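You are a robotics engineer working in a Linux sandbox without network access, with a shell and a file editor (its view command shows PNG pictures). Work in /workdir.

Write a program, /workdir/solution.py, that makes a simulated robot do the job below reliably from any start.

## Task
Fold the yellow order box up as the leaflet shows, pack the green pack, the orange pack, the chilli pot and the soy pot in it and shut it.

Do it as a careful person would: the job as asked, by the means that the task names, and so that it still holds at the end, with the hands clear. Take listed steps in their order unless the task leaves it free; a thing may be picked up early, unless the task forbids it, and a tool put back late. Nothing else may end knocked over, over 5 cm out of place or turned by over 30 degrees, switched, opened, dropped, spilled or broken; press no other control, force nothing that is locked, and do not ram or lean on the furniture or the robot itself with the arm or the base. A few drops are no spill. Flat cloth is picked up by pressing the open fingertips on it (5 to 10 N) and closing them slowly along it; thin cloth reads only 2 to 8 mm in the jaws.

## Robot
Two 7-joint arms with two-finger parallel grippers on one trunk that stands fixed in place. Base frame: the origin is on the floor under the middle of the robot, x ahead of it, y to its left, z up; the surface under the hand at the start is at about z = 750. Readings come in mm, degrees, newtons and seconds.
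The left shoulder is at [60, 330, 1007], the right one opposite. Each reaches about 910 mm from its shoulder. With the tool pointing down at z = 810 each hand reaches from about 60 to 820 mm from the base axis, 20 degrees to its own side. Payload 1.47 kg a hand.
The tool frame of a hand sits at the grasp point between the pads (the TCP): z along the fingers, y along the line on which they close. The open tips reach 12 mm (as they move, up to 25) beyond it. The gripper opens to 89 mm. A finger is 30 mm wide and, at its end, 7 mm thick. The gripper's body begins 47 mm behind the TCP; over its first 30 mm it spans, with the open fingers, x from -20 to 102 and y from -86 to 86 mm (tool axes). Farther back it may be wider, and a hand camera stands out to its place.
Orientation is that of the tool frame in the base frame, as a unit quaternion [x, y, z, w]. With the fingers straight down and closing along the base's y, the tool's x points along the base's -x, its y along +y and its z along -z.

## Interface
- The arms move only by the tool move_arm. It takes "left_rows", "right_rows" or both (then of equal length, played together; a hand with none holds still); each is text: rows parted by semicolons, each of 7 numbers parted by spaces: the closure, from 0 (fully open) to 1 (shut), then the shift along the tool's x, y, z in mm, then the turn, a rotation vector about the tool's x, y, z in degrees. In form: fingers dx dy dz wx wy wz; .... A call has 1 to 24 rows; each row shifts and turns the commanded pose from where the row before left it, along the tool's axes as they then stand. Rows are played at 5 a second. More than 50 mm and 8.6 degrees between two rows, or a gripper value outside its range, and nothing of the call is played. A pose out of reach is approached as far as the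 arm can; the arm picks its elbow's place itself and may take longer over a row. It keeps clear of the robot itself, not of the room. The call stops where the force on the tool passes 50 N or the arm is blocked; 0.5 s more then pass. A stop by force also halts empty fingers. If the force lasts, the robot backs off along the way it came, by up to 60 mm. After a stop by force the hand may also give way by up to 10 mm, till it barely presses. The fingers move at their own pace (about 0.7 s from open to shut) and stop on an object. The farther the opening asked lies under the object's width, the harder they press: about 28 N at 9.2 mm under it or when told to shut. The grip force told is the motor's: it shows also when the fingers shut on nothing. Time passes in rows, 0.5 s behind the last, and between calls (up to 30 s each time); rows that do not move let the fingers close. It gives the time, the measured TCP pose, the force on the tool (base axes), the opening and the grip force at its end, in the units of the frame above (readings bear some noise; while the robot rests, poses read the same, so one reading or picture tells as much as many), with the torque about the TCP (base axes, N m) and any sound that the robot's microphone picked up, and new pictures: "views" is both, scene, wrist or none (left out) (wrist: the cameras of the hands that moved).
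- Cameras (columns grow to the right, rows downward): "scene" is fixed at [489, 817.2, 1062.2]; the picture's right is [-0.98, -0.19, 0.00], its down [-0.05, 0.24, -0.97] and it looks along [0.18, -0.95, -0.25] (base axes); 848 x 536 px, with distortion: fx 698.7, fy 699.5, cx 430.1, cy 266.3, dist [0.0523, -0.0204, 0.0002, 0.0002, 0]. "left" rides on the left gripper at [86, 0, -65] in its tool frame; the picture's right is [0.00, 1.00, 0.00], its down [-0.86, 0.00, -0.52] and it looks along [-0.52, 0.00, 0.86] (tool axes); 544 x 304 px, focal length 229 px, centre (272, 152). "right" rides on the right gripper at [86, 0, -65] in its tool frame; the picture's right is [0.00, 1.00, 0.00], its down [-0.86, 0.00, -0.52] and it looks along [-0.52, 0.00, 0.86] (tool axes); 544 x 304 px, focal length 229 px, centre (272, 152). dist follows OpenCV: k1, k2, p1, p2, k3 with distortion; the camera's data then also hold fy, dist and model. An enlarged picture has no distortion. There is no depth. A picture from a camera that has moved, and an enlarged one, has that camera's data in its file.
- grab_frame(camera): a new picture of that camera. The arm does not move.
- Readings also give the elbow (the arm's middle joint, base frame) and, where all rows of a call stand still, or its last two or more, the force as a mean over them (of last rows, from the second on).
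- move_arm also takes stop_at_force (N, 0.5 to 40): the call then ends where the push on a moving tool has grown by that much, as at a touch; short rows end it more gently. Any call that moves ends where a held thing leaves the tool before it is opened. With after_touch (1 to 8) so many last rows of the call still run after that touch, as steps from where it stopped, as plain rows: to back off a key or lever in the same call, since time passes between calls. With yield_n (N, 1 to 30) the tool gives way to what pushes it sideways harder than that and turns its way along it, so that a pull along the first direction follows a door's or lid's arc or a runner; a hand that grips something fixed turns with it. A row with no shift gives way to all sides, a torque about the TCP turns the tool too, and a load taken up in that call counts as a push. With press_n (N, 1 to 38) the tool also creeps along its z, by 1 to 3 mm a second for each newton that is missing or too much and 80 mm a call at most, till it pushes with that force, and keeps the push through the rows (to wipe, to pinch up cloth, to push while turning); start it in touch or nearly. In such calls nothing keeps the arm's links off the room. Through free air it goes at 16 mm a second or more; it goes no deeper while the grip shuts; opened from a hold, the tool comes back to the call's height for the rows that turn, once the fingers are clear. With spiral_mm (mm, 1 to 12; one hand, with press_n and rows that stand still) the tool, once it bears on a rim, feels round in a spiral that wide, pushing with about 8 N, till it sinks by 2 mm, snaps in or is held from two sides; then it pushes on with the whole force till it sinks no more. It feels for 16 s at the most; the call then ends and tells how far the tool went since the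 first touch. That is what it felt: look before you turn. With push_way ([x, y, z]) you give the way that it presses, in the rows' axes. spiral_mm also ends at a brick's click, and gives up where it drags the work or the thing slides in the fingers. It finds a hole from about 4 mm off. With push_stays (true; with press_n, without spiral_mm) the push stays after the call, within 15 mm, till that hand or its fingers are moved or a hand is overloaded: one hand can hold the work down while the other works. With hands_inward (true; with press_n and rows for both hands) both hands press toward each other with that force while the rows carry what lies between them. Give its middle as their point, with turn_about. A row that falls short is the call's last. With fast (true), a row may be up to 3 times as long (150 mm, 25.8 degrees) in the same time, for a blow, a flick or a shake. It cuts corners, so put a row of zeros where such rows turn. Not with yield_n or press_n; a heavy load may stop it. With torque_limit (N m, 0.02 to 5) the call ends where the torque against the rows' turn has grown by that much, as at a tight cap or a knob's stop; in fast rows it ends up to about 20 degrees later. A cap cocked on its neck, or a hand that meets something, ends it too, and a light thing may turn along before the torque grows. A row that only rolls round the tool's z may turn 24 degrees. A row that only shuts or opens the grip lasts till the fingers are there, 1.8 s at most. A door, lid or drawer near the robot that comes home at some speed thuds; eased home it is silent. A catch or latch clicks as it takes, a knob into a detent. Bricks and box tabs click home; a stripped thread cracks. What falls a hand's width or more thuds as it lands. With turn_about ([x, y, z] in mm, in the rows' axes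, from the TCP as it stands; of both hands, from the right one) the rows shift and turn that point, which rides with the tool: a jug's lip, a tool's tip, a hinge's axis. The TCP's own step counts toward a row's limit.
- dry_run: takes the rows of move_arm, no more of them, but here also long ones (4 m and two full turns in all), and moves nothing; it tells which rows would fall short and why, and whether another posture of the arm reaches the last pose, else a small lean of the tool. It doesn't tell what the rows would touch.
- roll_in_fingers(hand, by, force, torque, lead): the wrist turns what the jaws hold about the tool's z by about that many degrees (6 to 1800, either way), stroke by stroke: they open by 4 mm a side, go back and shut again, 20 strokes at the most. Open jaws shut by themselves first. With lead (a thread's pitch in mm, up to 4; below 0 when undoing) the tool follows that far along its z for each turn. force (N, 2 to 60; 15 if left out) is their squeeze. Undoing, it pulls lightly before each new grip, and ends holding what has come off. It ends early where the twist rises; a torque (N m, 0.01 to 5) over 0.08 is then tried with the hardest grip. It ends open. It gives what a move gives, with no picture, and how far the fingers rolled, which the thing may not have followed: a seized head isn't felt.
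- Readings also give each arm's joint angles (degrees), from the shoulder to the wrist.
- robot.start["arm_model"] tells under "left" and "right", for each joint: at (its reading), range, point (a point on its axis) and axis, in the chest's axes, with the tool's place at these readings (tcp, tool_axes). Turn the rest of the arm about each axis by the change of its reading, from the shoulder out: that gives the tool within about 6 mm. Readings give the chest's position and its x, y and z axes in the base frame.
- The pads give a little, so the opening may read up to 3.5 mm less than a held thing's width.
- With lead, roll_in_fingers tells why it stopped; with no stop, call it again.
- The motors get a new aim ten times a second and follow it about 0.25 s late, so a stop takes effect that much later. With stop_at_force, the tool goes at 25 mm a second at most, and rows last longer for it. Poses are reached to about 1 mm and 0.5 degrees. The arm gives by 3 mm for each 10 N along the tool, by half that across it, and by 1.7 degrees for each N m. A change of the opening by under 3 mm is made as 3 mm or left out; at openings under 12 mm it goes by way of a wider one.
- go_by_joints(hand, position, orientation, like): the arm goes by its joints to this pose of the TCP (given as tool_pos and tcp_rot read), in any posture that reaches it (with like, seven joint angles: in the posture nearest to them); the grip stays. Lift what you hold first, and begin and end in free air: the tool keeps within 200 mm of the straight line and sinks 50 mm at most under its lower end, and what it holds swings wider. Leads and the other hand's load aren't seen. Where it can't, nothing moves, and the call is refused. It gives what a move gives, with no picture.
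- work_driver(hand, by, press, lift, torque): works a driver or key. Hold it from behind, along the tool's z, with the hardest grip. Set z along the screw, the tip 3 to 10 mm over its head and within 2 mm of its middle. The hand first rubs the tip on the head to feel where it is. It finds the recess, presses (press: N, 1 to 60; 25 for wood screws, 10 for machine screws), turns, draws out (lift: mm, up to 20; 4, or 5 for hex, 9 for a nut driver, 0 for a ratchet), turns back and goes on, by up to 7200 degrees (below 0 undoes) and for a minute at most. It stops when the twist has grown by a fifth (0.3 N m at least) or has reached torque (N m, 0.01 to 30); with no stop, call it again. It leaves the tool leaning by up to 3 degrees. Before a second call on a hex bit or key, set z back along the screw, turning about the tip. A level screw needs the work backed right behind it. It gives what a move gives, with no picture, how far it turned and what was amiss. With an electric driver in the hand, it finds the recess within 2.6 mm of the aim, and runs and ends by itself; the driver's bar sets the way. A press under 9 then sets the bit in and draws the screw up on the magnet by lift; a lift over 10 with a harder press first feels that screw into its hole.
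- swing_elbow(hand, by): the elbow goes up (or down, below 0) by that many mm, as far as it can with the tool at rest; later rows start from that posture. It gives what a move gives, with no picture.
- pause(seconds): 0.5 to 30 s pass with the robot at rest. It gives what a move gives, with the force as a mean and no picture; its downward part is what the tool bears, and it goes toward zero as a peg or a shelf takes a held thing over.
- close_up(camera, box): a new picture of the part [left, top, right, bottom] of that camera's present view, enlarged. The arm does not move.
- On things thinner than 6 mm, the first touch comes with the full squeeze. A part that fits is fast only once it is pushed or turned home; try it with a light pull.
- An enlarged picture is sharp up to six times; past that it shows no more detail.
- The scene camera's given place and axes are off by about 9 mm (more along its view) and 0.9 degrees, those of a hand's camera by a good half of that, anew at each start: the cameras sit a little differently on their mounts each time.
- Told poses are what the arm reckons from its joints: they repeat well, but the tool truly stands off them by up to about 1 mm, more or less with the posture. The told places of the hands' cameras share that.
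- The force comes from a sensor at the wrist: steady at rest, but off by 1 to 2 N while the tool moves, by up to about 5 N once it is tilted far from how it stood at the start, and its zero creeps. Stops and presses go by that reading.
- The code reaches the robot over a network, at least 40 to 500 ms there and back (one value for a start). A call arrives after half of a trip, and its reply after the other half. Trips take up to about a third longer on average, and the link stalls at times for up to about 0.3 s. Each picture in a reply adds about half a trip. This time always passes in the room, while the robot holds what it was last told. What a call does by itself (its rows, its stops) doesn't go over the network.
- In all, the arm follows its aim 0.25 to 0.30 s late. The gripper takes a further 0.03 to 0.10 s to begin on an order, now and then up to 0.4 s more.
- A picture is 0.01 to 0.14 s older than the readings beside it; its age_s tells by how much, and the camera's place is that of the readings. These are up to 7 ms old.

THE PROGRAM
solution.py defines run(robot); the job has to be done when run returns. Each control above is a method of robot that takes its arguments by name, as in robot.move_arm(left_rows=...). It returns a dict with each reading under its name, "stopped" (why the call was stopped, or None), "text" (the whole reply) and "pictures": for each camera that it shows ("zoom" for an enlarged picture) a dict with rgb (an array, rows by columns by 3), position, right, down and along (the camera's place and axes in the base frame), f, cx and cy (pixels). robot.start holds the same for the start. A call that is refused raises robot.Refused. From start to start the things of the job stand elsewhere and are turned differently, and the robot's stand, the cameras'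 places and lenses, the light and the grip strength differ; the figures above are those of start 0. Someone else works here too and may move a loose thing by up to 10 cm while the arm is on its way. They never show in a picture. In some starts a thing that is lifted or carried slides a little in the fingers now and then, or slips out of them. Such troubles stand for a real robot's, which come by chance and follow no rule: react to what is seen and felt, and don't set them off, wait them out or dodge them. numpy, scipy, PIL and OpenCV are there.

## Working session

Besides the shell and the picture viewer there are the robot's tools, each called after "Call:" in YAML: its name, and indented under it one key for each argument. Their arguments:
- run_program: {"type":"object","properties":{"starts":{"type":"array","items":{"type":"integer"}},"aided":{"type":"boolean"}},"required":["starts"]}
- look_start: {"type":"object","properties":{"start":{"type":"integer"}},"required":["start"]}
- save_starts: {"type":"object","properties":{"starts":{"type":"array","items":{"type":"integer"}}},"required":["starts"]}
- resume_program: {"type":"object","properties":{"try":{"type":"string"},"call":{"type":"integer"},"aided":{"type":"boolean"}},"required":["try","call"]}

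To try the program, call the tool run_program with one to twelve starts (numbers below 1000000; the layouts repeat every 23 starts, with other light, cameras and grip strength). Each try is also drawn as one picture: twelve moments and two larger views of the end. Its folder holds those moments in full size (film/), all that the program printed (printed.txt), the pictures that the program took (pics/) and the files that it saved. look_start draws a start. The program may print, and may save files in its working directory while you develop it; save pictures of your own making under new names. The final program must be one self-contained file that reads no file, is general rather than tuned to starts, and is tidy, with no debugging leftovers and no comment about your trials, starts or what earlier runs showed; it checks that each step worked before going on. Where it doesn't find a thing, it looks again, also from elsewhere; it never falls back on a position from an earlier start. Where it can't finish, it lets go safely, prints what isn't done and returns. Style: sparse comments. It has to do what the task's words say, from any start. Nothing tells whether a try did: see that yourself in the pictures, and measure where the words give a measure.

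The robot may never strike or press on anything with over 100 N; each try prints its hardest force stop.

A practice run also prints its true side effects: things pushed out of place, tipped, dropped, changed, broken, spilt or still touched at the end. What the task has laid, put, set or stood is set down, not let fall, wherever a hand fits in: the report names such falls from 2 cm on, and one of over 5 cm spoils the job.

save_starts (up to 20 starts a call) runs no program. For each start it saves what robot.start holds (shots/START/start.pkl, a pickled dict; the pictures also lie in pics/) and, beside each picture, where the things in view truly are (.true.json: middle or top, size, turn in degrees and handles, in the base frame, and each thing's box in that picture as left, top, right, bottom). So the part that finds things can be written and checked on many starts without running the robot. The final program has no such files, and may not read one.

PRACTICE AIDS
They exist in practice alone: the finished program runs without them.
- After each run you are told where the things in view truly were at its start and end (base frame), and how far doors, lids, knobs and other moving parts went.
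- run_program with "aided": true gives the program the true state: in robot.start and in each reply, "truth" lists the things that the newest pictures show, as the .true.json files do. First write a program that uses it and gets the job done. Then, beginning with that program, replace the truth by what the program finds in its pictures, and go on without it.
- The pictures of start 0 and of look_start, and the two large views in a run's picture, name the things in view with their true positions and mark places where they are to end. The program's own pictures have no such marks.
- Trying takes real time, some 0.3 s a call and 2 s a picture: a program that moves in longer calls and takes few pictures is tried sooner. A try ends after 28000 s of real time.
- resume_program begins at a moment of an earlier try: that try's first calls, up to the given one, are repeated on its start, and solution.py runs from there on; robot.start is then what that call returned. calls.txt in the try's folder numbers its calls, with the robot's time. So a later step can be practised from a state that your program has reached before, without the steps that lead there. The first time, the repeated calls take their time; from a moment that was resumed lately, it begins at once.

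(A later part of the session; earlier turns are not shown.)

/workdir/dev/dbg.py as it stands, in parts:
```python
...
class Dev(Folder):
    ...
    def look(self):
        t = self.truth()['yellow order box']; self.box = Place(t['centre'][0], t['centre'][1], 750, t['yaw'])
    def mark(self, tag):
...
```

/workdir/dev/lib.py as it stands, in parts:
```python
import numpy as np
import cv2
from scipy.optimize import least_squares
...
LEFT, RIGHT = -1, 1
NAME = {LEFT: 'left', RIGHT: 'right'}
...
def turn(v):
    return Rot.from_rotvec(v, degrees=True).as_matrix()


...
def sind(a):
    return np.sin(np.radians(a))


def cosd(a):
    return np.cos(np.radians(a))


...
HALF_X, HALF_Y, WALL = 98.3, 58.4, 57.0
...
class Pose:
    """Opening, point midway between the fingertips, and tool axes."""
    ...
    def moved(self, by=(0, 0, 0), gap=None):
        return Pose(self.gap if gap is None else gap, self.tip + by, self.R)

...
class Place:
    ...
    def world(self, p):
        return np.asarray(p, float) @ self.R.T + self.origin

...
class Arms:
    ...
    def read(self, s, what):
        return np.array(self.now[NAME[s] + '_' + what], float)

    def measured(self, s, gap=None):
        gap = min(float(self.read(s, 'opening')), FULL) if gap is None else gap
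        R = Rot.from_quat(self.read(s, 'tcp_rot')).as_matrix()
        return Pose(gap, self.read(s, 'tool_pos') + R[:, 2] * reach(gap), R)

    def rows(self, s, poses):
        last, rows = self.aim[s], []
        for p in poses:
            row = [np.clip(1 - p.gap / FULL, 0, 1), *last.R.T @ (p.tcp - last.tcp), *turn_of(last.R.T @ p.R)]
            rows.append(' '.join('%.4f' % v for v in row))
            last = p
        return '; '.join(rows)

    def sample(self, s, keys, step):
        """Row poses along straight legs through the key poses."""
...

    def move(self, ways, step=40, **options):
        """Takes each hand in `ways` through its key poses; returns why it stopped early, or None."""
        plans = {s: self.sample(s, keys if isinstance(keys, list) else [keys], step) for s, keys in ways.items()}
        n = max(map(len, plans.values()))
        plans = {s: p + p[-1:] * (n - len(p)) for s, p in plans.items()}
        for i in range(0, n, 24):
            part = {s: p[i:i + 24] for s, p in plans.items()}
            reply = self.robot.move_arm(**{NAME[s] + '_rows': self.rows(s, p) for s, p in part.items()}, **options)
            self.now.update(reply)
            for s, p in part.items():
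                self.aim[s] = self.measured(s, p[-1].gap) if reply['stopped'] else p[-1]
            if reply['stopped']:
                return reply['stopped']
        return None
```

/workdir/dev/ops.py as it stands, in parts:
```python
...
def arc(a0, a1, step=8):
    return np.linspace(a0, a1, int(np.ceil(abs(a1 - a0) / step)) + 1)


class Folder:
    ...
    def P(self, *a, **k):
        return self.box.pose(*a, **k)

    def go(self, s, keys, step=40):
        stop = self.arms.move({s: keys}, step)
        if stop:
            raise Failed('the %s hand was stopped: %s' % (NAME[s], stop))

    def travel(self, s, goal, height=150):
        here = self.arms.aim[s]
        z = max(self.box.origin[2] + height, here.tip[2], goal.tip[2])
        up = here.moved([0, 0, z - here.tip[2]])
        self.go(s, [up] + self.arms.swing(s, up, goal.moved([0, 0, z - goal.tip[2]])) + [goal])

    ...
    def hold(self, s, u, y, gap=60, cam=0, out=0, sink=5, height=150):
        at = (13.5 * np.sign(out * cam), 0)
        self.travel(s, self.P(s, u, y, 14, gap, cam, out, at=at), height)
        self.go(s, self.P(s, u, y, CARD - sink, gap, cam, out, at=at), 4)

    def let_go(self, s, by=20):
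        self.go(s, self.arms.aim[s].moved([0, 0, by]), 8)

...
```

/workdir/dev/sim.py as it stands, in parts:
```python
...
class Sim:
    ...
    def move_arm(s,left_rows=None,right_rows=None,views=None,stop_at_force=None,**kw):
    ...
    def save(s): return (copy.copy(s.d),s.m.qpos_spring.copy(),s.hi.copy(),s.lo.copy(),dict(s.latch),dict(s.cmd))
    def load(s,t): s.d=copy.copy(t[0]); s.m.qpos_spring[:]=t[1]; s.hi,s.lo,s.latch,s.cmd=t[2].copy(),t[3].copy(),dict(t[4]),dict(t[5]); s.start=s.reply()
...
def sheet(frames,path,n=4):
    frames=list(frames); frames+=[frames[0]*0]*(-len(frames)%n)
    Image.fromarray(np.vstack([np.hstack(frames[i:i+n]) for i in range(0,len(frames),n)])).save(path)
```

```bash
cd /workdir && cat dev/ops.py dev/dbg.py dev/e5.py dev/t1.py; cat mk lg; ls; ls dev
```

```text
# ---------------------------------------------------------------- the job

def arc(a0, a1, step=8):
    return np.linspace(a0, a1, int(np.ceil(abs(a1 - a0) / step)) + 1)


class Folder:
    def __init__(self, robot):
        self.arms = Arms(robot)
        self.box = None

    def P(self, *a, **k):
        return self.box.pose(*a, **k)

    def go(self, s, keys, step=40):
        stop = self.arms.move({s: keys}, step)
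        if stop:
            raise Failed('the %s hand was stopped: %s' % (NAME[s], stop))

    def travel(self, s, goal, height=150):
        here = self.arms.aim[s]
        z = max(self.box.origin[2] + height, here.tip[2], goal.tip[2])
        up = here.moved([0, 0, z - here.tip[2]])
        self.go(s, [up] + self.arms.swing(s, up, goal.moved([0, 0, z - goal.tip[2]])) + [goal])

    def rest(self, s):
        self.travel(s, self.P(s, 230, -20, 170, 0, 45))

    def hold(self, s, u, y, gap=60, cam=0, out=0, sink=5, height=150):
        at = (13.5 * np.sign(out * cam), 0)
        self.travel(s, self.P(s, u, y, 14, gap, cam, out, at=at), height)
        self.go(s, self.P(s, u, y, CARD - sink, gap, cam, out, at=at), 4)

    def let_go(self, s, by=20):
        self.go(s, self.arms.aim[s].moved([0, 0, by]), 8)

    def drag(self, s, grip, goal, cam=0):
        self.hold(s, s * grip[0], grip[1], cam=cam, sink=3.5)
        self.go(s, goal.pose(s, s * grip[0], grip[1], CARD - 3.5, 60, cam), 10)
        self.let_go(s)

    def scoop_front(self):
        """Puts the left hand's lower finger under the front wall's edge."""
        def finger(y, z, gap=60):
            return self.P(LEFT, 60, y, z, gap, 90, back=-40, at=(0, gap / 2))
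        self.travel(LEFT, finger(-135, 18), 120)
        self.go(LEFT, finger(-100, -24), 12)
        return finger

    def start_back_crease(self):
        self.hold(RIGHT, 40, 88)
        finger = self.scoop_front()
        def carry(a, off=0):
            return finger(HALF_Y - (174 + off) * cosd(a) + 22 * sind(40), (174 + off) * sind(a) - 22 * cosd(40))
        self.go(LEFT, [carry(a) for a in arc(0, 62, 3)], 12)
        self.mark('lifted')
        self.go(LEFT, [carry(48, 5), carry(36, 15), carry(28, 50)], 15)
        self.go(LEFT, self.arms.aim[LEFT].moved(self.box.R @ [-60, 0, 40]))
        self.let_go(RIGHT, 60)
        self.mark('let go')
        self.travel(RIGHT, self.P(RIGHT, 30, 32, 50, 60), 60)
        self.go(RIGHT, [self.P(RIGHT, 30, 32, 26, 60), self.P(RIGHT, 30, 25, CARD - 1, 60)], 6)
        self.let_go(RIGHT)

    def raise_front(self):
        self.hold(RIGHT, 60, 25, height=30)
        finger = self.scoop_front()
        keys = [finger(-HALF_Y - 57 * cosd(a) + 20 * sind(40), 57 * sind(a) - 20 * cosd(40)) for a in arc(0, 48)]
        keys += [finger(-HALF_Y - 41 * cosd(a) - 2 * sind(a), 1 + 41 * sind(a) - 2 * cosd(a), 40) for a in arc(60, 141)]
        self.go(LEFT, keys + keys[-1:], 8)
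        self.mark('front pushed')
        self.go(LEFT, [finger(-58, 48, 40), finger(-95, 75, 40)], 10)
        self.let_go(RIGHT)

    def raise_back(self):
        self.hold(RIGHT, 190, 0, cam=90, out=22, height=100)
        def finger(a, u=66, r=202):
            return self.P(LEFT, u, HALF_Y + r * cosd(a) + 17 * sind(a), r * sind(a) - 17 * cosd(a), 0, 0, out=65)
        self.travel(LEFT, finger(17, 180), 130)
        self.go(LEFT, finger(17), 25)
        self.mark('under lid')
        self.go(LEFT, [finger(a) for a in arc(17, 150, 5)], 25)
        self.mark('back pushed')
        self.go(LEFT, [finger(a) for a in arc(150, 62, 8)] + [finger(62, 200)], 35)
        self.let_go(RIGHT)


def short(k): return k.replace('yellow order box ', '').replace('left ', 'L').replace('right ', 'R').replace(' wall', '').replace(' flap', '').replace('lid wing', 'wing').replace('front ear', 'fe').replace('back ear', 'be').replace('wall ', '')
class Dev(Folder):
    log = None; cams = ('scene',); ang = {}; shots = None
    def say(self, *a):
        if self.log is None: Dev.log = open('log.txt', 'w')
        print(*a, file=self.log, flush=True)
    def truth(self):
        T = {}
        for cam in self.cams:
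            r = self.arms.robot.grab_frame(camera=cam)
            for t in r['truth']: T[t['name']] = t
            if cam == 'scene': self.scene = r
        return T
    def look(self):
        t = self.truth()['yellow order box']; self.box = Place(t['centre'][0], t['centre'][1], 750, t['yaw'])
    def mark(self, tag):
        R = self.arms.robot; T = self.truth(); t = T.get('yellow order box')
        A = {short(k): round(v['now']) for k, v in T.items() if 'now' in v}
        ch = ' '.join(f'{k}={v}' for k, v in A.items() if abs(v - self.ang.get(k, 0)) > 1); Dev.ang = {**self.ang, **{k: v for k, v in A.items() if abs(v - self.ang.get(k, 0)) > 1}}
        s = f"{tag}: {ch} | " + (f"box {np.round(self.box.local(t['centre']) - [0, 0, 1]).astype(int)} {wrap(t['yaw'] - self.box.yaw):.0f} tilt {t['tilt']:.0f}" if t else '')
        for h in NAME:
            F = self.box.R.T @ self.arms.read(h, 'force')
            if np.linalg.norm(F) > 1.5: s += f" {NAME[h][0]}F{np.round(F).astype(int)}"
        if hasattr(R, 'touch'):
            s += ' | ' + ', '.join(f'{short(a)}/{short(b)} {v:.0f}' for (a, b), v in R.touch.items() if v > .05 and not (a[0] in 'LR' and 'tip' in a and v < 8)); R.touch = {}
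            print(s)
            if self.shots is not None:
                im = R.render(self.box.world(self.eye), self.box.world(self.focus), self.zoom); cv2.putText(im, tag, (4, 14), 0, .5, (0, 0, 0)); self.shots.append(im)
        else:
            err = [np.linalg.norm(self.arms.measured(h, self.arms.aim[h].gap).tcp - self.arms.aim[h].tcp) for h in NAME]
            self.say(s, '| err', np.round(err).astype(int), 'J7', [round(self.arms.read(h, 'joint angles')[6]) for h in NAME], 'relb', round(self.arms.read(RIGHT, 'elbow')[1]), 't', round(self.arms.now['clock']))
    eye, focus, zoom = (-330, -420, 420), (0, 20, 60), 520


def run(robot):
    J = Dev(robot); J.look(); A = J.arms
    J.rest(LEFT)
    J.drag(RIGHT, (0, 30), Place(387 + 85, -10, 750, -90)); J.look(); J.drag(RIGHT, (0, 30), Place(387 + 85, -10, 750, -90)); J.look(); J.mark('aligned'); J.say(J.box.origin, J.box.yaw)
    for op in (J.start_back_crease, J.raise_front, J.raise_back):
        op(); J.mark(op.__name__); J.look()
import sys; sys.path.insert(0,'/workdir/dev')
from sim import *
import pickle
exec(open('/workdir/dev/ops.py').read()); exec(open('/workdir/dev/dbg.py').read())
if __name__=='__main__':
    S=Sim(387+85,0,-90); J=Dev(S); J.shots=[]; J.look()
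    for op in (J.start_back_crease,J.raise_front,J.raise_back):
        op(); J.mark(op.__name__); J.look()
    pickle.dump(S.save(),open('/workdir/tmp/s1.pkl','wb'))
    sheet(J.shots,'/workdir/tmp/a.png')
#!/bin/bash
cd /workdir; cat "$@" > solution.py; python3 -c "import ast;ast.parse(open('solution.py').read())"
#!/bin/bash
cd /workdir; for d in $(ls -d runs/* | tail -${1:-1}); do echo "== $d calls $(wc -l < $d/calls.txt)"; cat $d/log.txt; done
dev
lg
mk
pics
runs
shots
solution.py
start0
tmp
base.py
dbg.py
e1.py
e2.py
e3.py
e4.py
e5.py
grip_ortho.py
kin.py
lib.py
ops.py
ortho.py
sim.py
t1.py
```

```bash
cd /workdir && cat dev/sim.py
```

```text
# rough local replica of the box and two floating grippers, for checking geometry
import sys; sys.path.insert(0,'/workdir/dev')
import mujoco, copy
from lib import *
from PIL import Image
def nm(k): return k if isinstance(k,str) else NAME[k[1]]+' '+k[0]
def V(a): return ' '.join('%.6f'%v for v in np.ravel(a))
class Sim:
    class Refused(Exception): pass
    def __init__(s, x=460, y=0, yaw=-90, edge=387, keep=.55, m0=.13, mu=.9, mucard=.4, items=None):
        s.keep, s.m0 = keep, m0; meshes=[]; s.edge=edge
        def mesh(n,pts): meshes.append(f'<mesh name="{n}" vertex="{V(np.array(pts)/1000)}"/>'); return n
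        def body(k):
            par,h,ax,o=PANELS[k]; ph=PANELS[par][1] if par else (0,0); n=nm(k)
            o=np.array(o,float)-h
            g=f'<geom name="{n}" type="mesh" mesh="{mesh(n,[(a,b,z) for a,b in o for z in (-1,1)])}" density="200" friction="{mucard}" contype="1" conaffinity="1"/>'
            kids=''.join(body(c) for c in PANELS if PANELS[c][0]==k)
            if par is None: return f'<body name="floor" pos="{x/1e3} {y/1e3} .751" euler="0 0 {yaw}"><freejoint/>{g}{kids}</body>'
            return f'<body name="{n}" pos="{V(np.r_[np.subtract(h,ph),0]/1000)}"><joint name="{n}" axis="{ax[0]} {ax[1]} 0" range="-120 178" armature="3e-6" damping="6e-4"/>{g}{kids}</body>'
        box=body('floor'); hands=''; act=''; eq=''
        def bx(n,c,h,e='0 0 0',f=.5): return f'<geom name="{n}" type="box" pos="{V(np.array(c)/1e3)}" size="{V(np.array(h)/1e3)}" euler="{e}" mass="0.01" friction="{f}" contype="{ct}" conaffinity="{ca}"/>'
        def hull(n,p,f=.5): return f'<geom name="{n}" type="mesh" mesh="{mesh(n,p)}" mass="0.01" friction="{f}" contype="{ct}" conaffinity="{ca}"/>'
        for h,(ct,ca) in zip('LR',((2,5),(4,3))):
            fs=''
            for k,q in (('a',1),('b',-1)):
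                pl=[(a*xx,q*yy,zz) for a in (1,-1) for xx,zz in ((15.5,-47),(15.5,-3),(14.6,-.9),(12.5,0)) for yy in (0,6.5)]
                fs+=f'<body name="{h}{k}"><inertial pos="0 0 0" mass=".1" diaginertia="1e-4 1e-4 1e-4"/><joint name="{h}{k}y" type="slide" axis="0 {q} 0" damping="80" armature="1"/><joint name="{h}{k}z" type="slide" axis="0 0 1" stiffness="50000" damping="300" armature="1"/>'+hull(f'{h} tip{k}',pl,mu)+bx(f'{h} thick{k}',(0,q*9.7,-28),(9,3.3,15),f=mu)+hull(f'{h} knuckle{k}',[(xx,q*yy,zz) for xx in (-14,14) for yy,zz in ((4,-41),(16,-41),(16,-52),(4,-73))])+hull(f'{h} link{k}',[(xx,q*yy,zz) for xx in (-7,7) for yy,zz in ((16,-43),(50,-64),(48,-80),(10,-75))])+'</body>'
                act+=f'<position name="{h}{k}" joint="{h}{k}y" kp="6000" forcerange="-28 28"/>'
            eq+=f'<joint joint1="{h}ay" joint2="{h}by"/>'
            hands+=f'<body name="{h}"><inertial pos="0 0 0" mass="3" diaginertia=".01 .01 .01"/>'+''.join(f'<joint name="{h}{i}" type="slide" axis="{V(np.eye(3)[i])}" stiffness="{k}" damping="250"/>' for i,k in enumerate((6600,6600,3300)))+f'<joint name="{h}r" type="ball" stiffness="34" damping="1.2"/>'
            hands+=hull(f'{h} body',[(a*xx,b*yy,zz) for a in (1,-1) for b in (1,-1) for xx,yy,zz in ((24,50,-48),(27,52,-60),(38,46,-150),(38,38,-250))])+bx(f'{h} box',(-45,0,-104),(12,18,21))+bx(f'{h} cam',(96,0,-82),(14,16,14),'0 -31 0')+bx(f'{h} strut',(62,0,-108),(32,6,5),'0 -33 0')+fs+'</body>'
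        its=''
        for n,(ix,iy,iyaw) in (items or {}).items():
            g='type="box" size=".025 .042 .0145" mass=".08"' if 'pack' in n else 'type="cylinder" size=".02 .0145" mass=".025"'
            its+=f'<body name="{n}" pos="{ix/1e3} {iy/1e3} .7645" euler="0 0 {iyaw}"><freejoint/><geom name="{n}" {g} friction=".4"/></body>'
        s.items=list(items or {})
        xml=f'''<mujoco><option timestep="0.001" integrator="implicitfast" cone="elliptic" impratio="20" noslip_iterations="2"/><default><geom solref="0.003 1" solimp="0.98 0.999 0.0005"/></default><asset>{''.join(meshes)}</asset><worldbody>
<geom name="table" type="box" pos="{edge/1e3+.35} 0 .73" size=".35 .6 .02" friction=".33" priority="1"/><geom name="stand" type="box" pos="0 0 .7" size=".18 .4 .04"/>{box}{hands.replace('<body ','<body gravcomp="1" ')}{its}</worldbody><actuator>{act}</actuator><equality>{eq}</equality></mujoco>'''
        s.m=m=mujoco.MjModel.from_xml_string(xml); s.d=d=mujoco.MjData(m)
        s.keys=[k for k in PANELS if k!='floor']; s.j=np.array([m.joint(nm(k)).id for k in s.keys]); s.qa=m.jnt_qposadr[s.j]
        s.len=np.array([{'front':194,'back':192,'lid':181,'tuck':172}[k] if isinstance(k,str) else {'front ear':53,'back ear':53,'wing':108,'outer':120,'top':114,'inner':113}[k[0]] for k in s.keys])/194
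        s.hi=np.zeros(len(s.keys)); s.lo=s.hi.copy(); s.latch={LEFT:False,RIGHT:False}
        s.cmd={h:Pose(FULL,[400,-h*200,1030],Place(0,0,0,-90).pose(h,0,0,0).R) for h in NAME}
        for h in NAME: s.set(h,s.cmd[h].tcp,s.cmd[h].R,FULL,True)
        s.touch={}; s.frames=[]; s.creases(); mujoco.mj_step(m,d,50); s.start=s.reply()
    def set(s,h,p,R,gap,now=False):
        m,d,H=s.m,s.d,NAME[h][0].upper(); a=m.joint(H+'0').qposadr[0]
        v=np.r_[p/1e3,Rot.from_matrix(R).as_quat(scalar_first=True)]; m.qpos_spring[a:a+7]=v
        if now: d.qpos[a:a+7]=v
        for k in 'ab':
            d.actuator(H+k).ctrl=gap/2e3 if gap>.5 else -.005; b=m.joint(H+k+'y').qposadr[0]
            if now: d.qpos[b]=gap/2e3
            m.qpos_spring[b+1]=reach(d.qpos[b]*2e3)/1e3
            if now: d.qpos[b+1]=m.qpos_spring[b+1]
    def creases(s):
        q=np.degrees(s.d.qpos[s.qa]); s.hi=np.maximum(s.hi,q); s.lo=np.minimum(s.lo,q)
        f=lambda a:np.maximum(s.keep*a-3,.1*a)
        rest=f(s.hi)-f(-s.lo); a=np.maximum(np.maximum(s.hi,-s.lo),2)
        k=s.m0*s.len*np.tanh(a/14)/np.radians(a-f(a))
        for h in NAME:
            i=[s.keys.index((n,h)) for n in ('outer','top','inner')]
            if abs(q[i[0]]-90)<7 and abs(q[i[1]]+q[i[2]]-180)<5: s.latch[h]=True
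            if s.latch[h]: rest[i]=90; k[i]=3
        s.m.jnt_stiffness[s.j]=k; s.m.qpos_spring[s.qa]=np.radians(rest)
    def angles(s): return {nm(k):round(float(np.degrees(s.d.qpos[a])),1) for k,a in zip(s.keys,s.qa)}
    def place(s):
        b=s.d.body('floor'); R=b.xmat.reshape(3,3); return b.xpos*1e3, np.degrees(np.arctan2(R[1,0],R[0,0])), np.degrees(np.arccos(min(1,R[2,2])))
    def force(s,h):
        a=s.m.joint(NAME[h][0].upper()+'0'); return -(s.d.qfrc_passive[a.dofadr[0]:a.dofadr[0]+3]-s.d.qfrc_gravcomp[a.dofadr[0]:a.dofadr[0]+3])
    def reply(s,stopped=None):
        r={'stopped':stopped,'clock':round(s.d.time,1),'text':'','pictures':{}}
        for h,n in NAME.items():
            H=n[0].upper(); b=s.d.body(H)
            r.update({n+'_tool_pos':b.xpos*1e3,n+'_tcp_rot':b.xquat[[1,2,3,0]].copy(),n+'_force':s.force(h),n+'_opening':max(0,float(s.d.joint(H+'ay').qpos[0]*2e3)),n+'_finger_force':abs(float(s.d.actuator(H+'a').force[0])),n+'_wrist_torque':np.zeros(3),n+'_joint angles':[0]*6+[-h*wrap(lean_and_heading(s.cmd[h].R)[1]-bearing(h,s.cmd[h]))]})
        c,yaw,tilt=s.place()
        r['truth']=[{'name':'yellow order box','centre':list(c),'yaw':yaw,'tilt':tilt}]+[{'name':k,'now':v} for k,v in s.angles().items()]
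        for n in s.items:
            b=s.d.body(n); R=b.xmat.reshape(3,3); r['truth'].append({'name':n,'centre':list(b.xpos*1e3),'yaw':np.degrees(np.arctan2(R[1,0],R[0,0]))})
        return r
    def tick(s):
        s.creases(); mujoco.mj_step(s.m,s.d,20); f=np.zeros(6); tot={}
        for i,g in enumerate(s.d.contact.geom):
            a,b=sorted((s.m.geom(g[0]).name,s.m.geom(g[1]).name))
            if a[0] in 'LR' or 'table' not in (a,b):
                mujoco.mj_contactForce(s.m,s.d,i,f); tot[a,b]=tot.get((a,b),0)+f[0]
        for k,v in tot.items(): s.touch[k]=max(s.touch.get(k,0),v)
    def move_arm(s,left_rows=None,right_rows=None,views=None,stop_at_force=None,**kw):
        rows={h:[np.array(r.split(),float) for r in t.split(';')] for h,t in ((LEFT,left_rows),(RIGHT,right_rows)) if t}
        f0={h:s.force(h).copy() for h in rows}; stopped=None
        for i in range(len(next(iter(rows.values())))):
            st={h:(s.cmd[h].tcp,s.cmd[h].R,s.cmd[h].gap) for h in rows}
            n=max(10,int(max(np.linalg.norm(r[i][1:4]) for r in rows.values())*2)) if stop_at_force else 10
            for h,r in rows.items(): assert np.linalg.norm(r[i][1:4])<=50 and (np.linalg.norm(r[i][4:])<=8.6 or np.abs(r[i][4:6]).max()<.01)
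            for k in range(1,n+1):
                for h,r in rows.items():
                    p,R,g=st[h]; r=r[i]; t=k/n; g2=g+t*((1-r[0])*FULL-g); R2=R@turn(r[4:]*t); p2=p+R@r[1:4]*t
                    s.cmd[h]=Pose(g2,p2+R2[:,2]*reach(g2),R2); s.set(h,p2,R2,g2)
                s.tick()
                if any(np.linalg.norm(s.force(h))>50 for h in rows): stopped='force'
                if stop_at_force and any(np.linalg.norm(s.force(h)-f0[h])>stop_at_force+.5 for h in rows) and (i or k>3): stopped='the force on the tool changed by as much as was asked'
                if stopped: break
            if stopped: break
        if stopped:
            for h in rows:
                b=s.d.body(NAME[h][0].upper()); c=s.cmd[h]; s.cmd[h]=Pose(c.gap,b.xpos*1e3+c.R[:,2]*reach(c.gap),c.R)
        return s.pause(.5,stopped)
    def pause(s,seconds,stopped=None):
        for _ in range(int(seconds*50)):
            for h,c in s.cmd.items(): s.set(h,c.tcp,c.R,c.gap)
            s.tick()
        return s.reply(stopped)
    def grab_frame(s,camera): return s.reply()
    def save(s): return (copy.copy(s.d),s.m.qpos_spring.copy(),s.hi.copy(),s.lo.copy(),dict(s.latch),dict(s.cmd))
    def load(s,t): s.d=copy.copy(t[0]); s.m.qpos_spring[:]=t[1]; s.hi,s.lo,s.latch,s.cmd=t[2].copy(),t[3].copy(),dict(t[4]),dict(t[5]); s.start=s.reply()
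    def render(s,eye,look,f=520,w=360,h=270):
        eye=np.array(eye)/1e3; a=np.array(look)/1e3-eye; a/=np.linalg.norm(a); r=np.cross(a,[0,0,1]); r/=np.linalg.norm(r); dn=np.cross(a,r)
        u,v=np.meshgrid((np.arange(w)-w/2)/f,(np.arange(h)-h/2)/f); D=(a+u[...,None]*r+v[...,None]*dn).reshape(-1,3); D/=np.linalg.norm(D,axis=1)[:,None]
        gid=np.zeros(w*h,np.int32); dist=np.zeros(w*h); nor=np.zeros(w*h*3)
        nor=nor.reshape(-1,3); m,d=s.m,s.d
        for i in range(w*h): mujoco.mj_ray(m,d,eye,D[i],None,1,-1,gid[i:i+1],nor[i])
        col=np.array([(90,120,220) if n[0]=='L' else (220,100,100) if n[0]=='R' else (170,170,170) if n in('table','stand') else (60,180,80) if n in s.items else (250,200,50) for n in (s.m.geom(i).name for i in range(s.m.ngeom))]+[(255,255,255)])
        im=col[gid]*(.55+.45*np.abs(nor.reshape(-1,3)@[-.45,.3,.84]))[:,None]; im=im.reshape(h,w,3); G=gid.reshape(h,w)
        im[1:,1:][(G[1:,1:]!=G[:-1,1:])|(G[1:,1:]!=G[1:,:-1])]*=.4
        return im.astype(np.uint8)
def sheet(frames,path,n=4):
    frames=list(frames); frames+=[frames[0]*0]*(-len(frames)%n)
    Image.fromarray(np.vstack([np.hstack(frames[i:i+n]) for i in range(0,len(frames),n)])).save(path)
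```

```bash
cd /workdir && sed -i "s/if hasattr(R, 'touch'):/if type(R).__name__ == 'Sim':/" dev/dbg.py && ./mk dev/lib.py dev/ops.py dev/dbg.py dev/e5.py && ls start0/pics runs/ && cat shots/36/*.true.json 2>/dev/null | head -5; ls shots/36 shots/36/pics
```

```text
runs/:
003_start7
004_start36
005_start36
006_start36
007_start36
008_start36
009_start36

start0/pics:
000_left.json
000_left.png
000_right.json
000_right.png
000_scene.json
000_scene.png
shots/36:
pics
start.pkl

shots/36/pics:
000_left.json
000_left.png
000_left.true.json
000_right.json
000_right.png
000_right.true.json
000_scene.json
000_scene.png
000_scene.true.json
```

Call:
run_program:
  starts: [36]
  aided: true

```text
start 36: the program crashed; ended at 95 s after 50 calls; force stops 0; side effects: none; picture: runs/010_start36/film.png
truly, at the start (base frame, mm): yellow order box middle [567.0, 32.0, 751.0], turned -98.0 degrees; green pack middle [517.0, 317.0, 764.0], turned -77.0 degrees; yellow order box inside top [571.0, 32.0, 752.0], turned -98.0 degrees; orange pack middle [537.0, -335.0, 764.0], turned -116.0 degrees; chilli pot middle [674.0, 298.0, 764.0], turned -80.0 degrees; soy pot middle [646.0, -359.0, 764.0], turned -61.0 degrees; yellow order box left front ear middle [501.0, 165.0, 751.0], turned to -0.0 degrees (shut 90.0, open 0.0); yellow order box front wall middle [481.0, 45.0, 751.0], turned to 0.0 degrees (shut 90.0, open 0.0); yellow order box left outer wall middle [586.0, 158.0, 751.0], turned to -0.0 degrees (shut 90.0, open 0.0); yellow order box left wall top middle [590.0, 189.0, 751.0], turned to 0.0 degrees (shut 90.0, open 0.0); yellow order box left inner wall middle [595.0, 219.0, 751.0], turned to 0.0 degrees (shut 90.0, open 0.0);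 yellow order box right inner wall middle [539.0, -154.0, 751.0], turned to 0.0 degrees (shut 90.0, open 0.0); yellow order box right front ear middle [465.0, -75.0, 751.0], turned to -0.0 degrees (shut 90.0, open 0.0); yellow order box right wall top middle [544.0, -124.0, 751.0], turned to 0.0 degrees (shut 90.0, open 0.0); yellow order box right outer wall middle [548.0, -93.0, 751.0], turned to -0.0 degrees (shut 90.0, open 0.0); yellow order box left back ear middle [670.0, 140.0, 751.0], turned to 0.0 degrees (shut 90.0, open 0.0)
truly, at the end (base frame, mm): yellow order box middle [484.0, 0.0, 751.0], turned -94.0 degrees; green pack middle [517.0, 317.0, 764.0], turned -77.0 degrees; yellow order box inside top [488.0, 0.0, 752.0], turned -94.0 degrees; orange pack middle [537.0, -335.0, 764.0], turned -116.0 degrees; chilli pot middle [674.0, 298.0, 764.0], turned -80.0 degrees; soy pot middle [646.0, -359.0, 764.0], turned -61.0 degrees; yellow order box right inner wall middle [470.0, -187.0, 751.0], turned to 0.2 degrees (shut 90.0, open 0.0); yellow order box right wall top middle [473.0, -157.0, 751.0], turned to -0.2 degrees (shut 90.0, open 0.0); yellow order box right outer wall middle [475.0, -126.0, 751.0], turned to 0.0 degrees (shut 90.0, open 0.0); yellow order box right back ear middle [545.0, -126.0, 775.0], turned to -1.3 degrees (shut 90.0, open 0.0); yellow order box right front ear middle [406.0, -116.0, 776.0], turned to 0.0 degrees (shut 90.0, open 0.0); yellow order box right lid wing middle [582.0, -119.0, 857.0], turned to 0.0 degrees (shut 90.0, open 0.0); yellow order box left lid wing middle [598.0, 103.0, 857.0], turned to 0.0 degrees (shut 90.0, open 0.0); yellow order box back wall middle [554.0, -5.0, 777.0], turned to 65.4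 degrees (shut 90.0, open 0.0); yellow order box front wall middle [414.0, 5.0, 777.0], turned to 65.5 degrees (shut 90.0, open 0.0); yellow order box left back ear middle [563.0, 116.0, 775.0], turned to -1.3 degrees (shut 90.0, open 0.0)
truly, parts that move: yellow order box left front ear turns from 90 (shut) to 0 (open) degrees: -0 at the start, -0 to -0 on the way, 0 at the end; yellow order box front wall turns from 90 (shut) to 0 (open) degrees: 0 at the start, 0 to 129.6 on the way, 65.5 at the end; yellow order box left outer wall turns from 90 (shut) to 0 (open) degrees: -0 at the start, -0 to 0.5 on the way, 0.3 at the end; yellow order box left wall top turns from 90 (shut) to 0 (open) degrees: 0 at the start, 0 to 0 on the way, -0 at the end; yellow order box left inner wall turns from 90 (shut) to 0 (open) degrees: 0 at the start, 0 to 0 on the way, 0 at the end; yellow order box right inner wall turns from 90 (shut) to 0 (open) degrees: 0 at the start, -0.4 to 0.2 on the way, 0.2 at the end; yellow order box right front ear turns from 90 (shut) to 0 (open) degrees: -0 at the start, -0 to -0 on the way, 0 at the end; yellow order box right wall top turns from 90 (shut) to 0 (open) degrees: 0 at the start, -0.4 to 0 on the way, -0.2 at the end
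Traceback (most recent call last):
  File "solution.py", line 338, in run
    op(); J.mark(op.__name__); J.look()
    ~~^^
  File "solution.py", line 296, in raise_back
    self.let_go(RIGHT)
    ~~~~~~~~~~~^^^^^^^
  File "solution.py", line 246, in let_go
    self.go(s, self.arms.aim[s].moved([0, 0, by]), 8)
    ~~~~~~~^^^^^^^^^^^^^^^^^^^^^^^^^^^^^^^^^^^^^^^^^^
  File "solution.py", line 229, in go
    raise Failed('the %s hand was stopped: %s' % (NAME[s], stop))
<run_path>.Failed: the right hand was stopped: stopped in row 3 (right hand): the held thing left the tool; the commanded pose is now the measured one
```

```bash
cd /workdir && ./lg; ls runs/010_start36 runs/010_start36/pics
```

```text
== runs/010_start36 calls 50
aligned:  | box [0 0 0] 0 tilt 0 | err [1 1] J7 [42, 7] relb -110 t 29
[479.  -1. 750.] -92.0
lifted: back=62 front=4 | box [ 0 33 52] 0 tilt 62 lF[ 1 -1  0] rF[ 0 -2  8] | err [1 5] J7 [137, 3] relb -108 t 44
let go: back=22 front=1 | box [ 0  6 22] 0 tilt 23 | err [1 1] J7 [132, 5] relb -120 t 50
start_back_crease:  | box [0 1 0] 0 tilt 0 | err [1 1] J7 [132, 6] relb -117 t 55
front pushed: front=130 | box [-2  5  0] -2 tilt 0 lF[ 1 -2  2] rF[0 0 8] | err [2 6] J7 [148, 2] relb -117 t 66
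raise_front: front=66 | box [-1  7 17] -2 tilt 17 | err [1 1] J7 [146, 3] relb -124 t 70
under lid:  | box [ 0 -3  0] 0 tilt 0 rF[ 0 -4 12] | err [1 5] J7 [-26, 51] relb -164 t 83
back pushed: tuck=2 lid=12 | box [ 0 -3  0] 0 tilt 0 rF[ 0 -4 12] | err [2 5] J7 [-57, 51] relb -164 t 90
runs/010_start36:
calls.txt
film
film.png
log.txt
pics
printed.txt
solution.py

runs/010_start36/pics:
000_left.json
000_left.png
000_right.json
000_right.png
000_scene.json
000_scene.png
001_scene.json
001_scene.png
012_scene.json
012_scene.png
018_scene.json
018_scene.png
019_scene.json
019_scene.png
027_scene.json
027_scene.png
032_scene.json
032_scene.png
037_scene.json
037_scene.png
038_scene.json
038_scene.png
046_scene.json
046_scene.png
049_scene.json
049_scene.png
050_scene.json
050_scene.png
057_scene.json
057_scene.png
061_scene.json
061_scene.png
```

View /workdir/runs/010_start36/film.png

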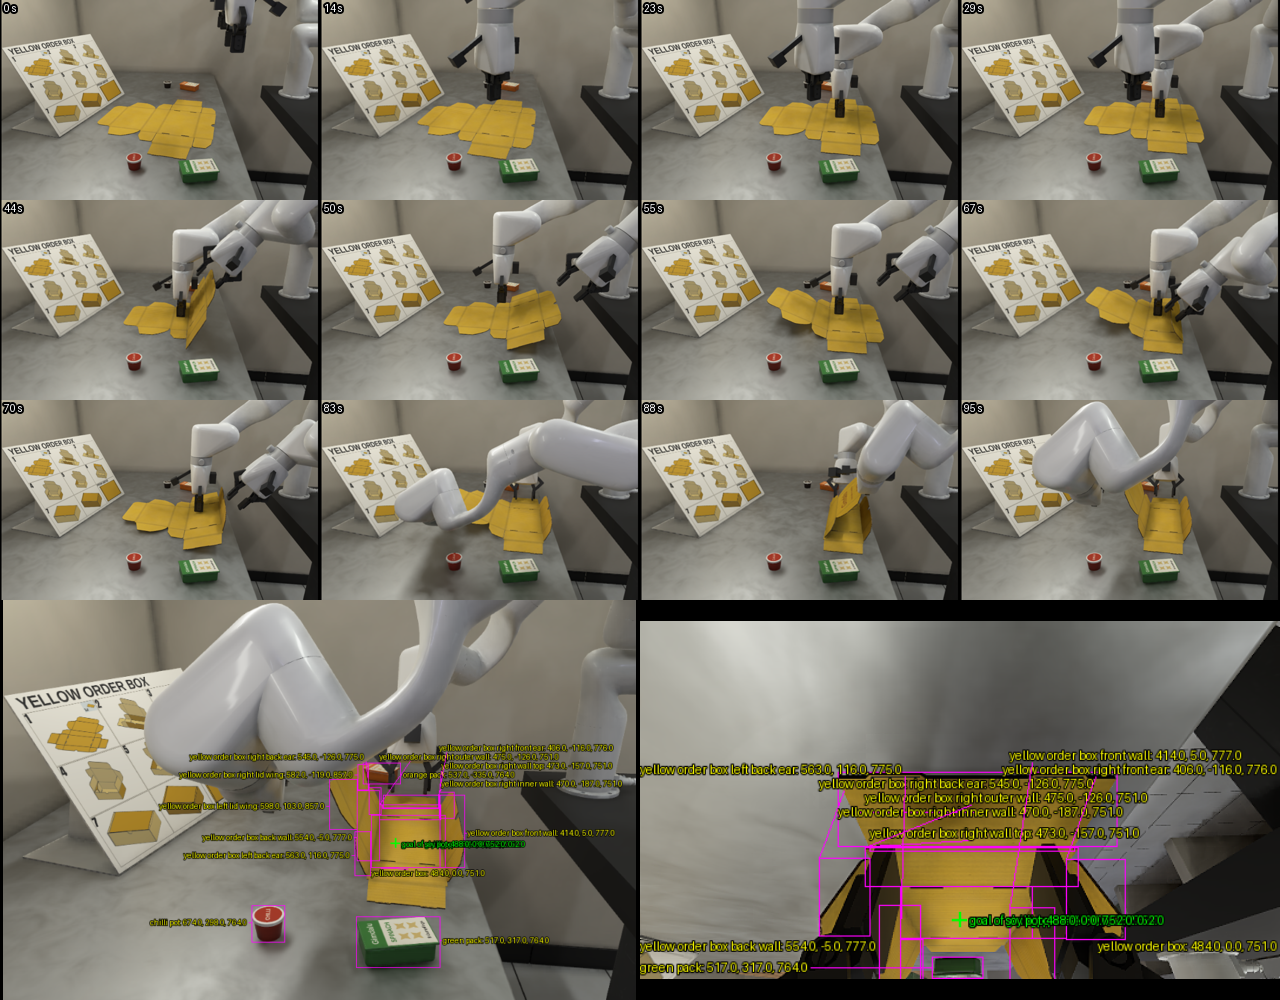

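```bash
cd /workdir
python3 - <<'EOF'
import re
s=open('/workdir/dev/lib.py').read()
old=s[s.index("    def move(self, ways"):]
new='''    def move(self, ways, step=40, carrying=False, **options):
        """Takes each hand in `ways` through its key poses; returns why it stopped early, or None."""
        plans = {s: self.sample(s, keys if isinstance(keys, list) else [keys], step) for s, keys in ways.items()}
        n = max(map(len, plans.values()))
        plans = {s: p + p[-1:] * (n - len(p)) for s, p in plans.items()}
        while any(plans.values()):
            part = {s: p[:24] for s, p in plans.items()}
            reply = self.robot.move_arm(**{NAME[s] + '_rows': self.rows(s, p) for s, p in part.items()}, **options)
            self.now.update(reply)
            stop = reply['stopped']
            if not stop:
                self.aim.update({s: p[-1] for s, p in part.items()})
                plans = {s: p[24:] for s, p in plans.items()}
                continue
            row = re.search(r'row (\\d+)', stop)
            row = min(int(row.group(1)) if row else 24, min(map(len, part.values()))) - 1
            self.aim.update({s: self.measured(s, p[row].gap) for s, p in part.items()})
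            # Card that comes away from a pushing finger is also reported as a lost load.
            if carrying or 'left the tool' not in stop:
                return stop
            return self.move({s: p[row:] for s, p in plans.items()}, max(step, 45), **options)
        return None
'''
s=s.replace(old,new).replace("import numpy as np\n","import re\n\nimport numpy as np\n",1)
open('/workdir/dev/lib.py','w').write(s)
EOF
cat >> dev/ops.py <<'EOF'

    def fold_ear(self, s, e, wall=65, to=125):
        """e is -1 for the front ear and 1 for the back ear."""
        up, inward = np.array([0, e * cosd(wall), sind(wall)]), np.array([0, -e * sind(wall), cosd(wall)])
        def finger(a, off=0, d=38):
            along, face = [cosd(a), 0, 0] + sind(a) * inward, [sind(a), 0, 0] - cosd(a) * inward
            clear = 15.5 * abs(face[1]) + 5 * abs(face[0]) + 1 + off
            return self.P(s, *([96, e * HALF_Y, 1] + 22 * up + d * along + clear * face), 0, 0, out=42)
        start = finger(0, 16)
        self.travel(s, start.moved(self.box.R @ [s * 50, 0, 45]), 75)
        self.go(s, [start] + [finger(a) for a in arc(0, to, 12)], 14)
        self.mark('ear pushed')
        self.go(s, self.arms.aim[s].moved(self.box.R @ [s * 75, -e * 15, 45]), 25)

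    def grip_front(self, s, wall=65):
        def hand(h, gap):
            pose = self.P(s, 45, -HALF_Y, 1 + h, gap, 90, out=25)
            return self.about(pose, [0, -HALF_Y, 1], [90 - wall, 0, 0])
        self.travel(s, hand(85, 36), 110)
        self.go(s, [hand(24, 36), hand(24, 0), hand(24, 0)], 15)

    def about(self, pose, point, by):
        """The pose turned about a point of the box, by a rotation vector in the box's axes."""
        R, point = turn(self.box.R @ by), self.box.world(point)
        return Pose(pose.gap, point + R @ (pose.tip - point), R @ pose.R)
EOF
cat > dev/t2.py <<'EOF'
import sys; sys.path.insert(0,'/workdir/dev')
from sim import *
import pickle
exec(open('/workdir/dev/ops.py').read()); exec(open('/workdir/dev/dbg.py').read())
S=Sim(387+85,0,-90); S.load(pickle.load(open('/workdir/tmp/s1.pkl','rb'))); J=Dev(S); J.shots=[]; J.look()
J.zoom=700
J.hold(RIGHT,190,0,cam=90,out=22)
for e in (1,-1): J.fold_ear(LEFT,e); J.mark('ear')
J.grip_front(LEFT); J.mark('gripped'); J.let_go(RIGHT,60)
J.eye=(330,-420,420)
for e in (1,-1): J.fold_ear(RIGHT,e); J.mark('ear')
pickle.dump(S.save(),open('/workdir/tmp/s2.pkl','wb'))
sheet(J.shots,'/workdir/tmp/a.png',3)
EOF
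time python3 dev/t2.py
```

```text
ear pushed: front=71 back=67 lid=8 Lbe=121 | box [ 1 -1  5] 0 tilt 2 lF[-2  0  0] rF[ 0  0 15] | R tipa/Rinner 10, R tipb/Rinner 9, Rfe/Router 1, Rbe/Router 1
ear: Lbe=66 | box [ 0 -1  0] 0 tilt 0 rF[ 0  0 15] | Rbe/Router 0, R tipa/Rinner 8, R tipb/Rinner 8
ear pushed: front=76 Lfe=123 | box [0 0 8] 0 tilt 3 lF[-2  0  0] rF[ 1  0 15] | R tipa/Rinner 9, Rbe/Router 1
ear: front=72 Lfe=64 | box [0 0 0] 0 tilt 0 rF[ 0  0 15] | Rbe/Router 1, R tipa/Rinner 8
gripped: front=65 | box [1 0 0] -0 tilt 0 rF[ 0  0 14] | R tipa/Rinner 9, L tipa/front 35, L tipb/front 32
ear pushed: front=74 back=58 lid=6 Rbe=120 Rwing=77 | box [-2  1 10] 1 tilt 9 lF[-3  1  3] rF[ 3 -1 -1] | L tipa/front 94, L tipb/front 91, R body/Rwing 9
ear: front=65 back=67 lid=8 Rbe=64 Rwing=40 | box [0 0 0] 0 tilt 0 lF[0 0 2] | L tipa/front 41, L tipb/front 41, R body/Rwing 3
ear pushed: Rfe=117 | box [0 0 0] -0 tilt 0 lF[-1  0  2] | L tipa/front 42, L tipb/front 41
ear: Rfe=61 | box [0 1 0] 0 tilt 0 lF[0 1 3] | L tipa/front 44, L tipb/front 41
real	0m11.233s
user	0m11.101s
sys	0m0.114s
```

View /workdir/tmp/a.png

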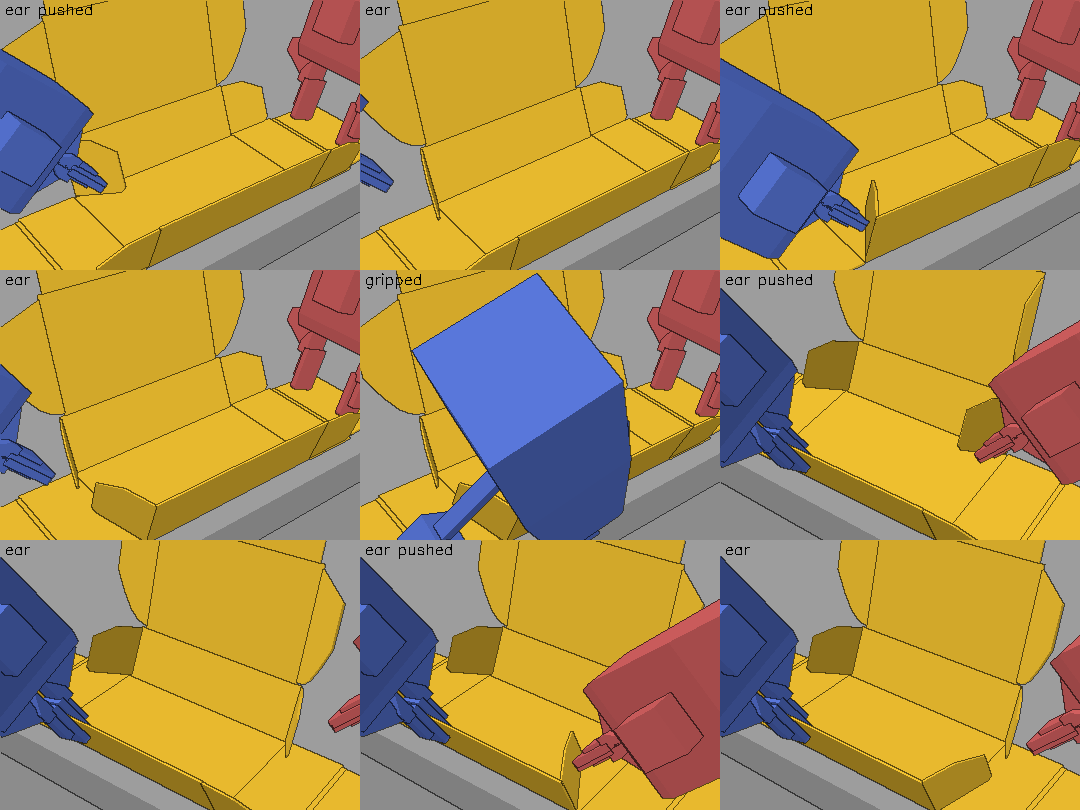

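```bash
cd /workdir && python3 - <<'EOF'
s=open('dev/ops.py').read()
s=s.replace("22 * up + d * along + clear * face), 0, 0, out=42)","22 * up + d * along + clear * face), 0, 0, out=42, back=-8 - 8 * e)")
open('dev/ops.py','w').write(s)
EOF
cat >> dev/ops.py <<'EOF'

    def pusher(self, s, u, z, gap, out, y=-8, back=-28):
        """Pose that puts the tip of the finger nearer the box's middle at (u, y, z)."""
        return self.P(s, u, y, z, gap, 0, out, back, at=(0, -gap / 2 - 3))

    def roll_wall(self, s, lower):
        self.travel(s, self.pusher(s, 245, 32, 0, 45, back=-15), 110)
        self.go(s, self.pusher(s, 192, 32, 0, 45, back=-15), 15)
        self.mark('under')
        self.go(-s, lower, 8)
        self.mark('lowered')
        keys = []
        for a in arc(26, 90):
            t = (a - 26) / 64
            keys.append(self.pusher(s, HALF_X + 98 * cosd(a) + 8 * sind(a), 98 * sind(a) - 8 * cosd(a), 56 * t, 45 - 35 * t, back=-15 - 13 * t))
        self.go(s, keys, 14)
        self.mark('up')
        keys = [self.pusher(s, 96 - 41 * sind(a) + 7 * cosd(a), 57 + 41 * cosd(a) + 7 * sind(a), 56, 10 - a / 9) for a in arc(10, 90, 10)]
        self.go(s, keys[:5], 8)
        self.mark('50')
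        self.go(s, keys[5:], 8)
        self.mark('90')
        self.go(s, [self.pusher(s, 54, 45, 52, 0), self.pusher(s, 60, 30, 40, 0)], 6)
        self.mark('130')
        self.go(s, [self.pusher(s, 76, 22, 21, 0), self.P(s, 96, -8, 18, 0, back=-28), self.P(s, 96, -8, 18, 0, back=-28)], 4)
        self.mark('pinched')
EOF
cat > dev/t2.py <<'EOF'
import sys; sys.path.insert(0,'/workdir/dev')
from sim import *
import pickle
exec(open('/workdir/dev/ops.py').read()); exec(open('/workdir/dev/dbg.py').read())
S=Sim(387+85,0,-90); S.load(pickle.load(open('/workdir/tmp/s1.pkl','rb'))); J=Dev(S); J.look()
J.hold(RIGHT,190,0,cam=90,out=22)
for e in (1,-1): J.fold_ear(LEFT,e); J.mark('ear')
J.hold(LEFT,190,0,cam=90,out=22,height=80); J.let_go(RIGHT,60)
for e in (1,-1): J.fold_ear(RIGHT,e); J.mark('ear')
J.grip_front(RIGHT); J.mark('gripped'); J.let_go(LEFT,60)
pickle.dump(S.save(),open('/workdir/tmp/s2.pkl','wb'))
EOF
cat > dev/t3.py <<'EOF'
import sys; sys.path.insert(0,'/workdir/dev')
from sim import *
import pickle
exec(open('/workdir/dev/ops.py').read()); exec(open('/workdir/dev/dbg.py').read())
S=Sim(387+85,0,-90); S.load(pickle.load(open('/workdir/tmp/s2.pkl','rb'))); J=Dev(S); J.shots=[]; J.look(); J.mark('start'); J.shots=[]
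J.arms.aim=dict(S.cmd); J.eye=(-200,-480,200); J.zoom=650; J.focus=(-50,0,60)
g=J.arms.aim[RIGHT]
J.go(RIGHT,J.about(g,[217,0,0],[0,7,0]).moved([0,0,15]),10)
J.roll_wall(LEFT,[g,J.about(g,[0,-HALF_Y,1],[-22,0,0])])
pickle.dump(S.save(),open('/workdir/tmp/s3.pkl','wb'))
sheet(J.shots,'/workdir/tmp/a.png',4)
EOF
python3 dev/t2.py | tail -6; python3 dev/t3.py
```

```text
ear: front=72 Lfe=64 | box [0 0 0] 0 tilt 0 rF[ 0  0 15] | Rbe/Router 1, R tipa/Rinner 8
ear pushed: back=75 Louter=3 Rbe=119 | box [ 0 -2  6] -0 tilt 3 lF[-1  0 14] rF[2 0 0] | L tipa/Linner 9
ear: back=69 Louter=0 Rbe=62 | box [ 0 -2  0] -0 tilt 0 lF[ 0  0 15] | L tipa/Linner 8, L tipb/Linner 8
ear pushed: front=76 back=67 Louter=4 Rfe=123 | box [-1  0  7] 0 tilt 4 lF[-1  0 15] rF[2 0 0] | L tipb/Linner 9
ear: front=72 Louter=0 Rfe=64 | box [0 0 0] 0 tilt 0 lF[-1  0 15] | L tipb/Linner 8
gripped: front=65 | box [0 0 0] 0 tilt 0 lF[ 0  0 14] | L tipa/Linner 11, L tipb/Linner 11, R tipb/front 36, R tipa/front 37
start: front=65 back=67 lid=8 Lfe=64 Lbe=63 Rfe=64 Rbe=62 | box [0 0 0] 0 tilt 0 | 
under: front=54 back=65 Louter=3 Ltop=2 Linner=2 | box [ 1  0 29] -1 tilt 12 | R tipa/front 67, R tipb/front 66, L thicka/Linner 1
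lowered: front=86 Louter=11 Ltop=15 Linner=14 | box [-2  0  0] -0 tilt 0 rF[1 0 2] | R tipa/front 59, R tipb/front 58, L thicka/Linner 2, Lfe/Louter 5
up: back=67 Louter=7 Ltop=30 Linner=12 | box [-2  0  0] -0 tilt 0 | R tipa/front 53, R tipb/front 53, Lfe/Louter 10, L thicka/Linner 2
50:  | box [-2  0  0] -0 tilt 0 | R tipa/front 60, R tipb/front 60
90:  | box [-2  0  0] -0 tilt 0 | R tipa/front 63, R tipb/front 62Traceback (most recent call last):
  File "/workdir/dev/t3.py", line 9, in <module>
    J.roll_wall(LEFT,[g,J.about(g,[0,-HALF_Y,1],[-22,0,0])])
    ~~~~~~~~~~~^^^^^^^^^^^^^^^^^^^^^^^^^^^^^^^^^^^^^^^^^^^^^
  File "<string>", line 135, in roll_wall
  File "<string>", line 20, in go
lib.Failed: the left hand was stopped: force
```

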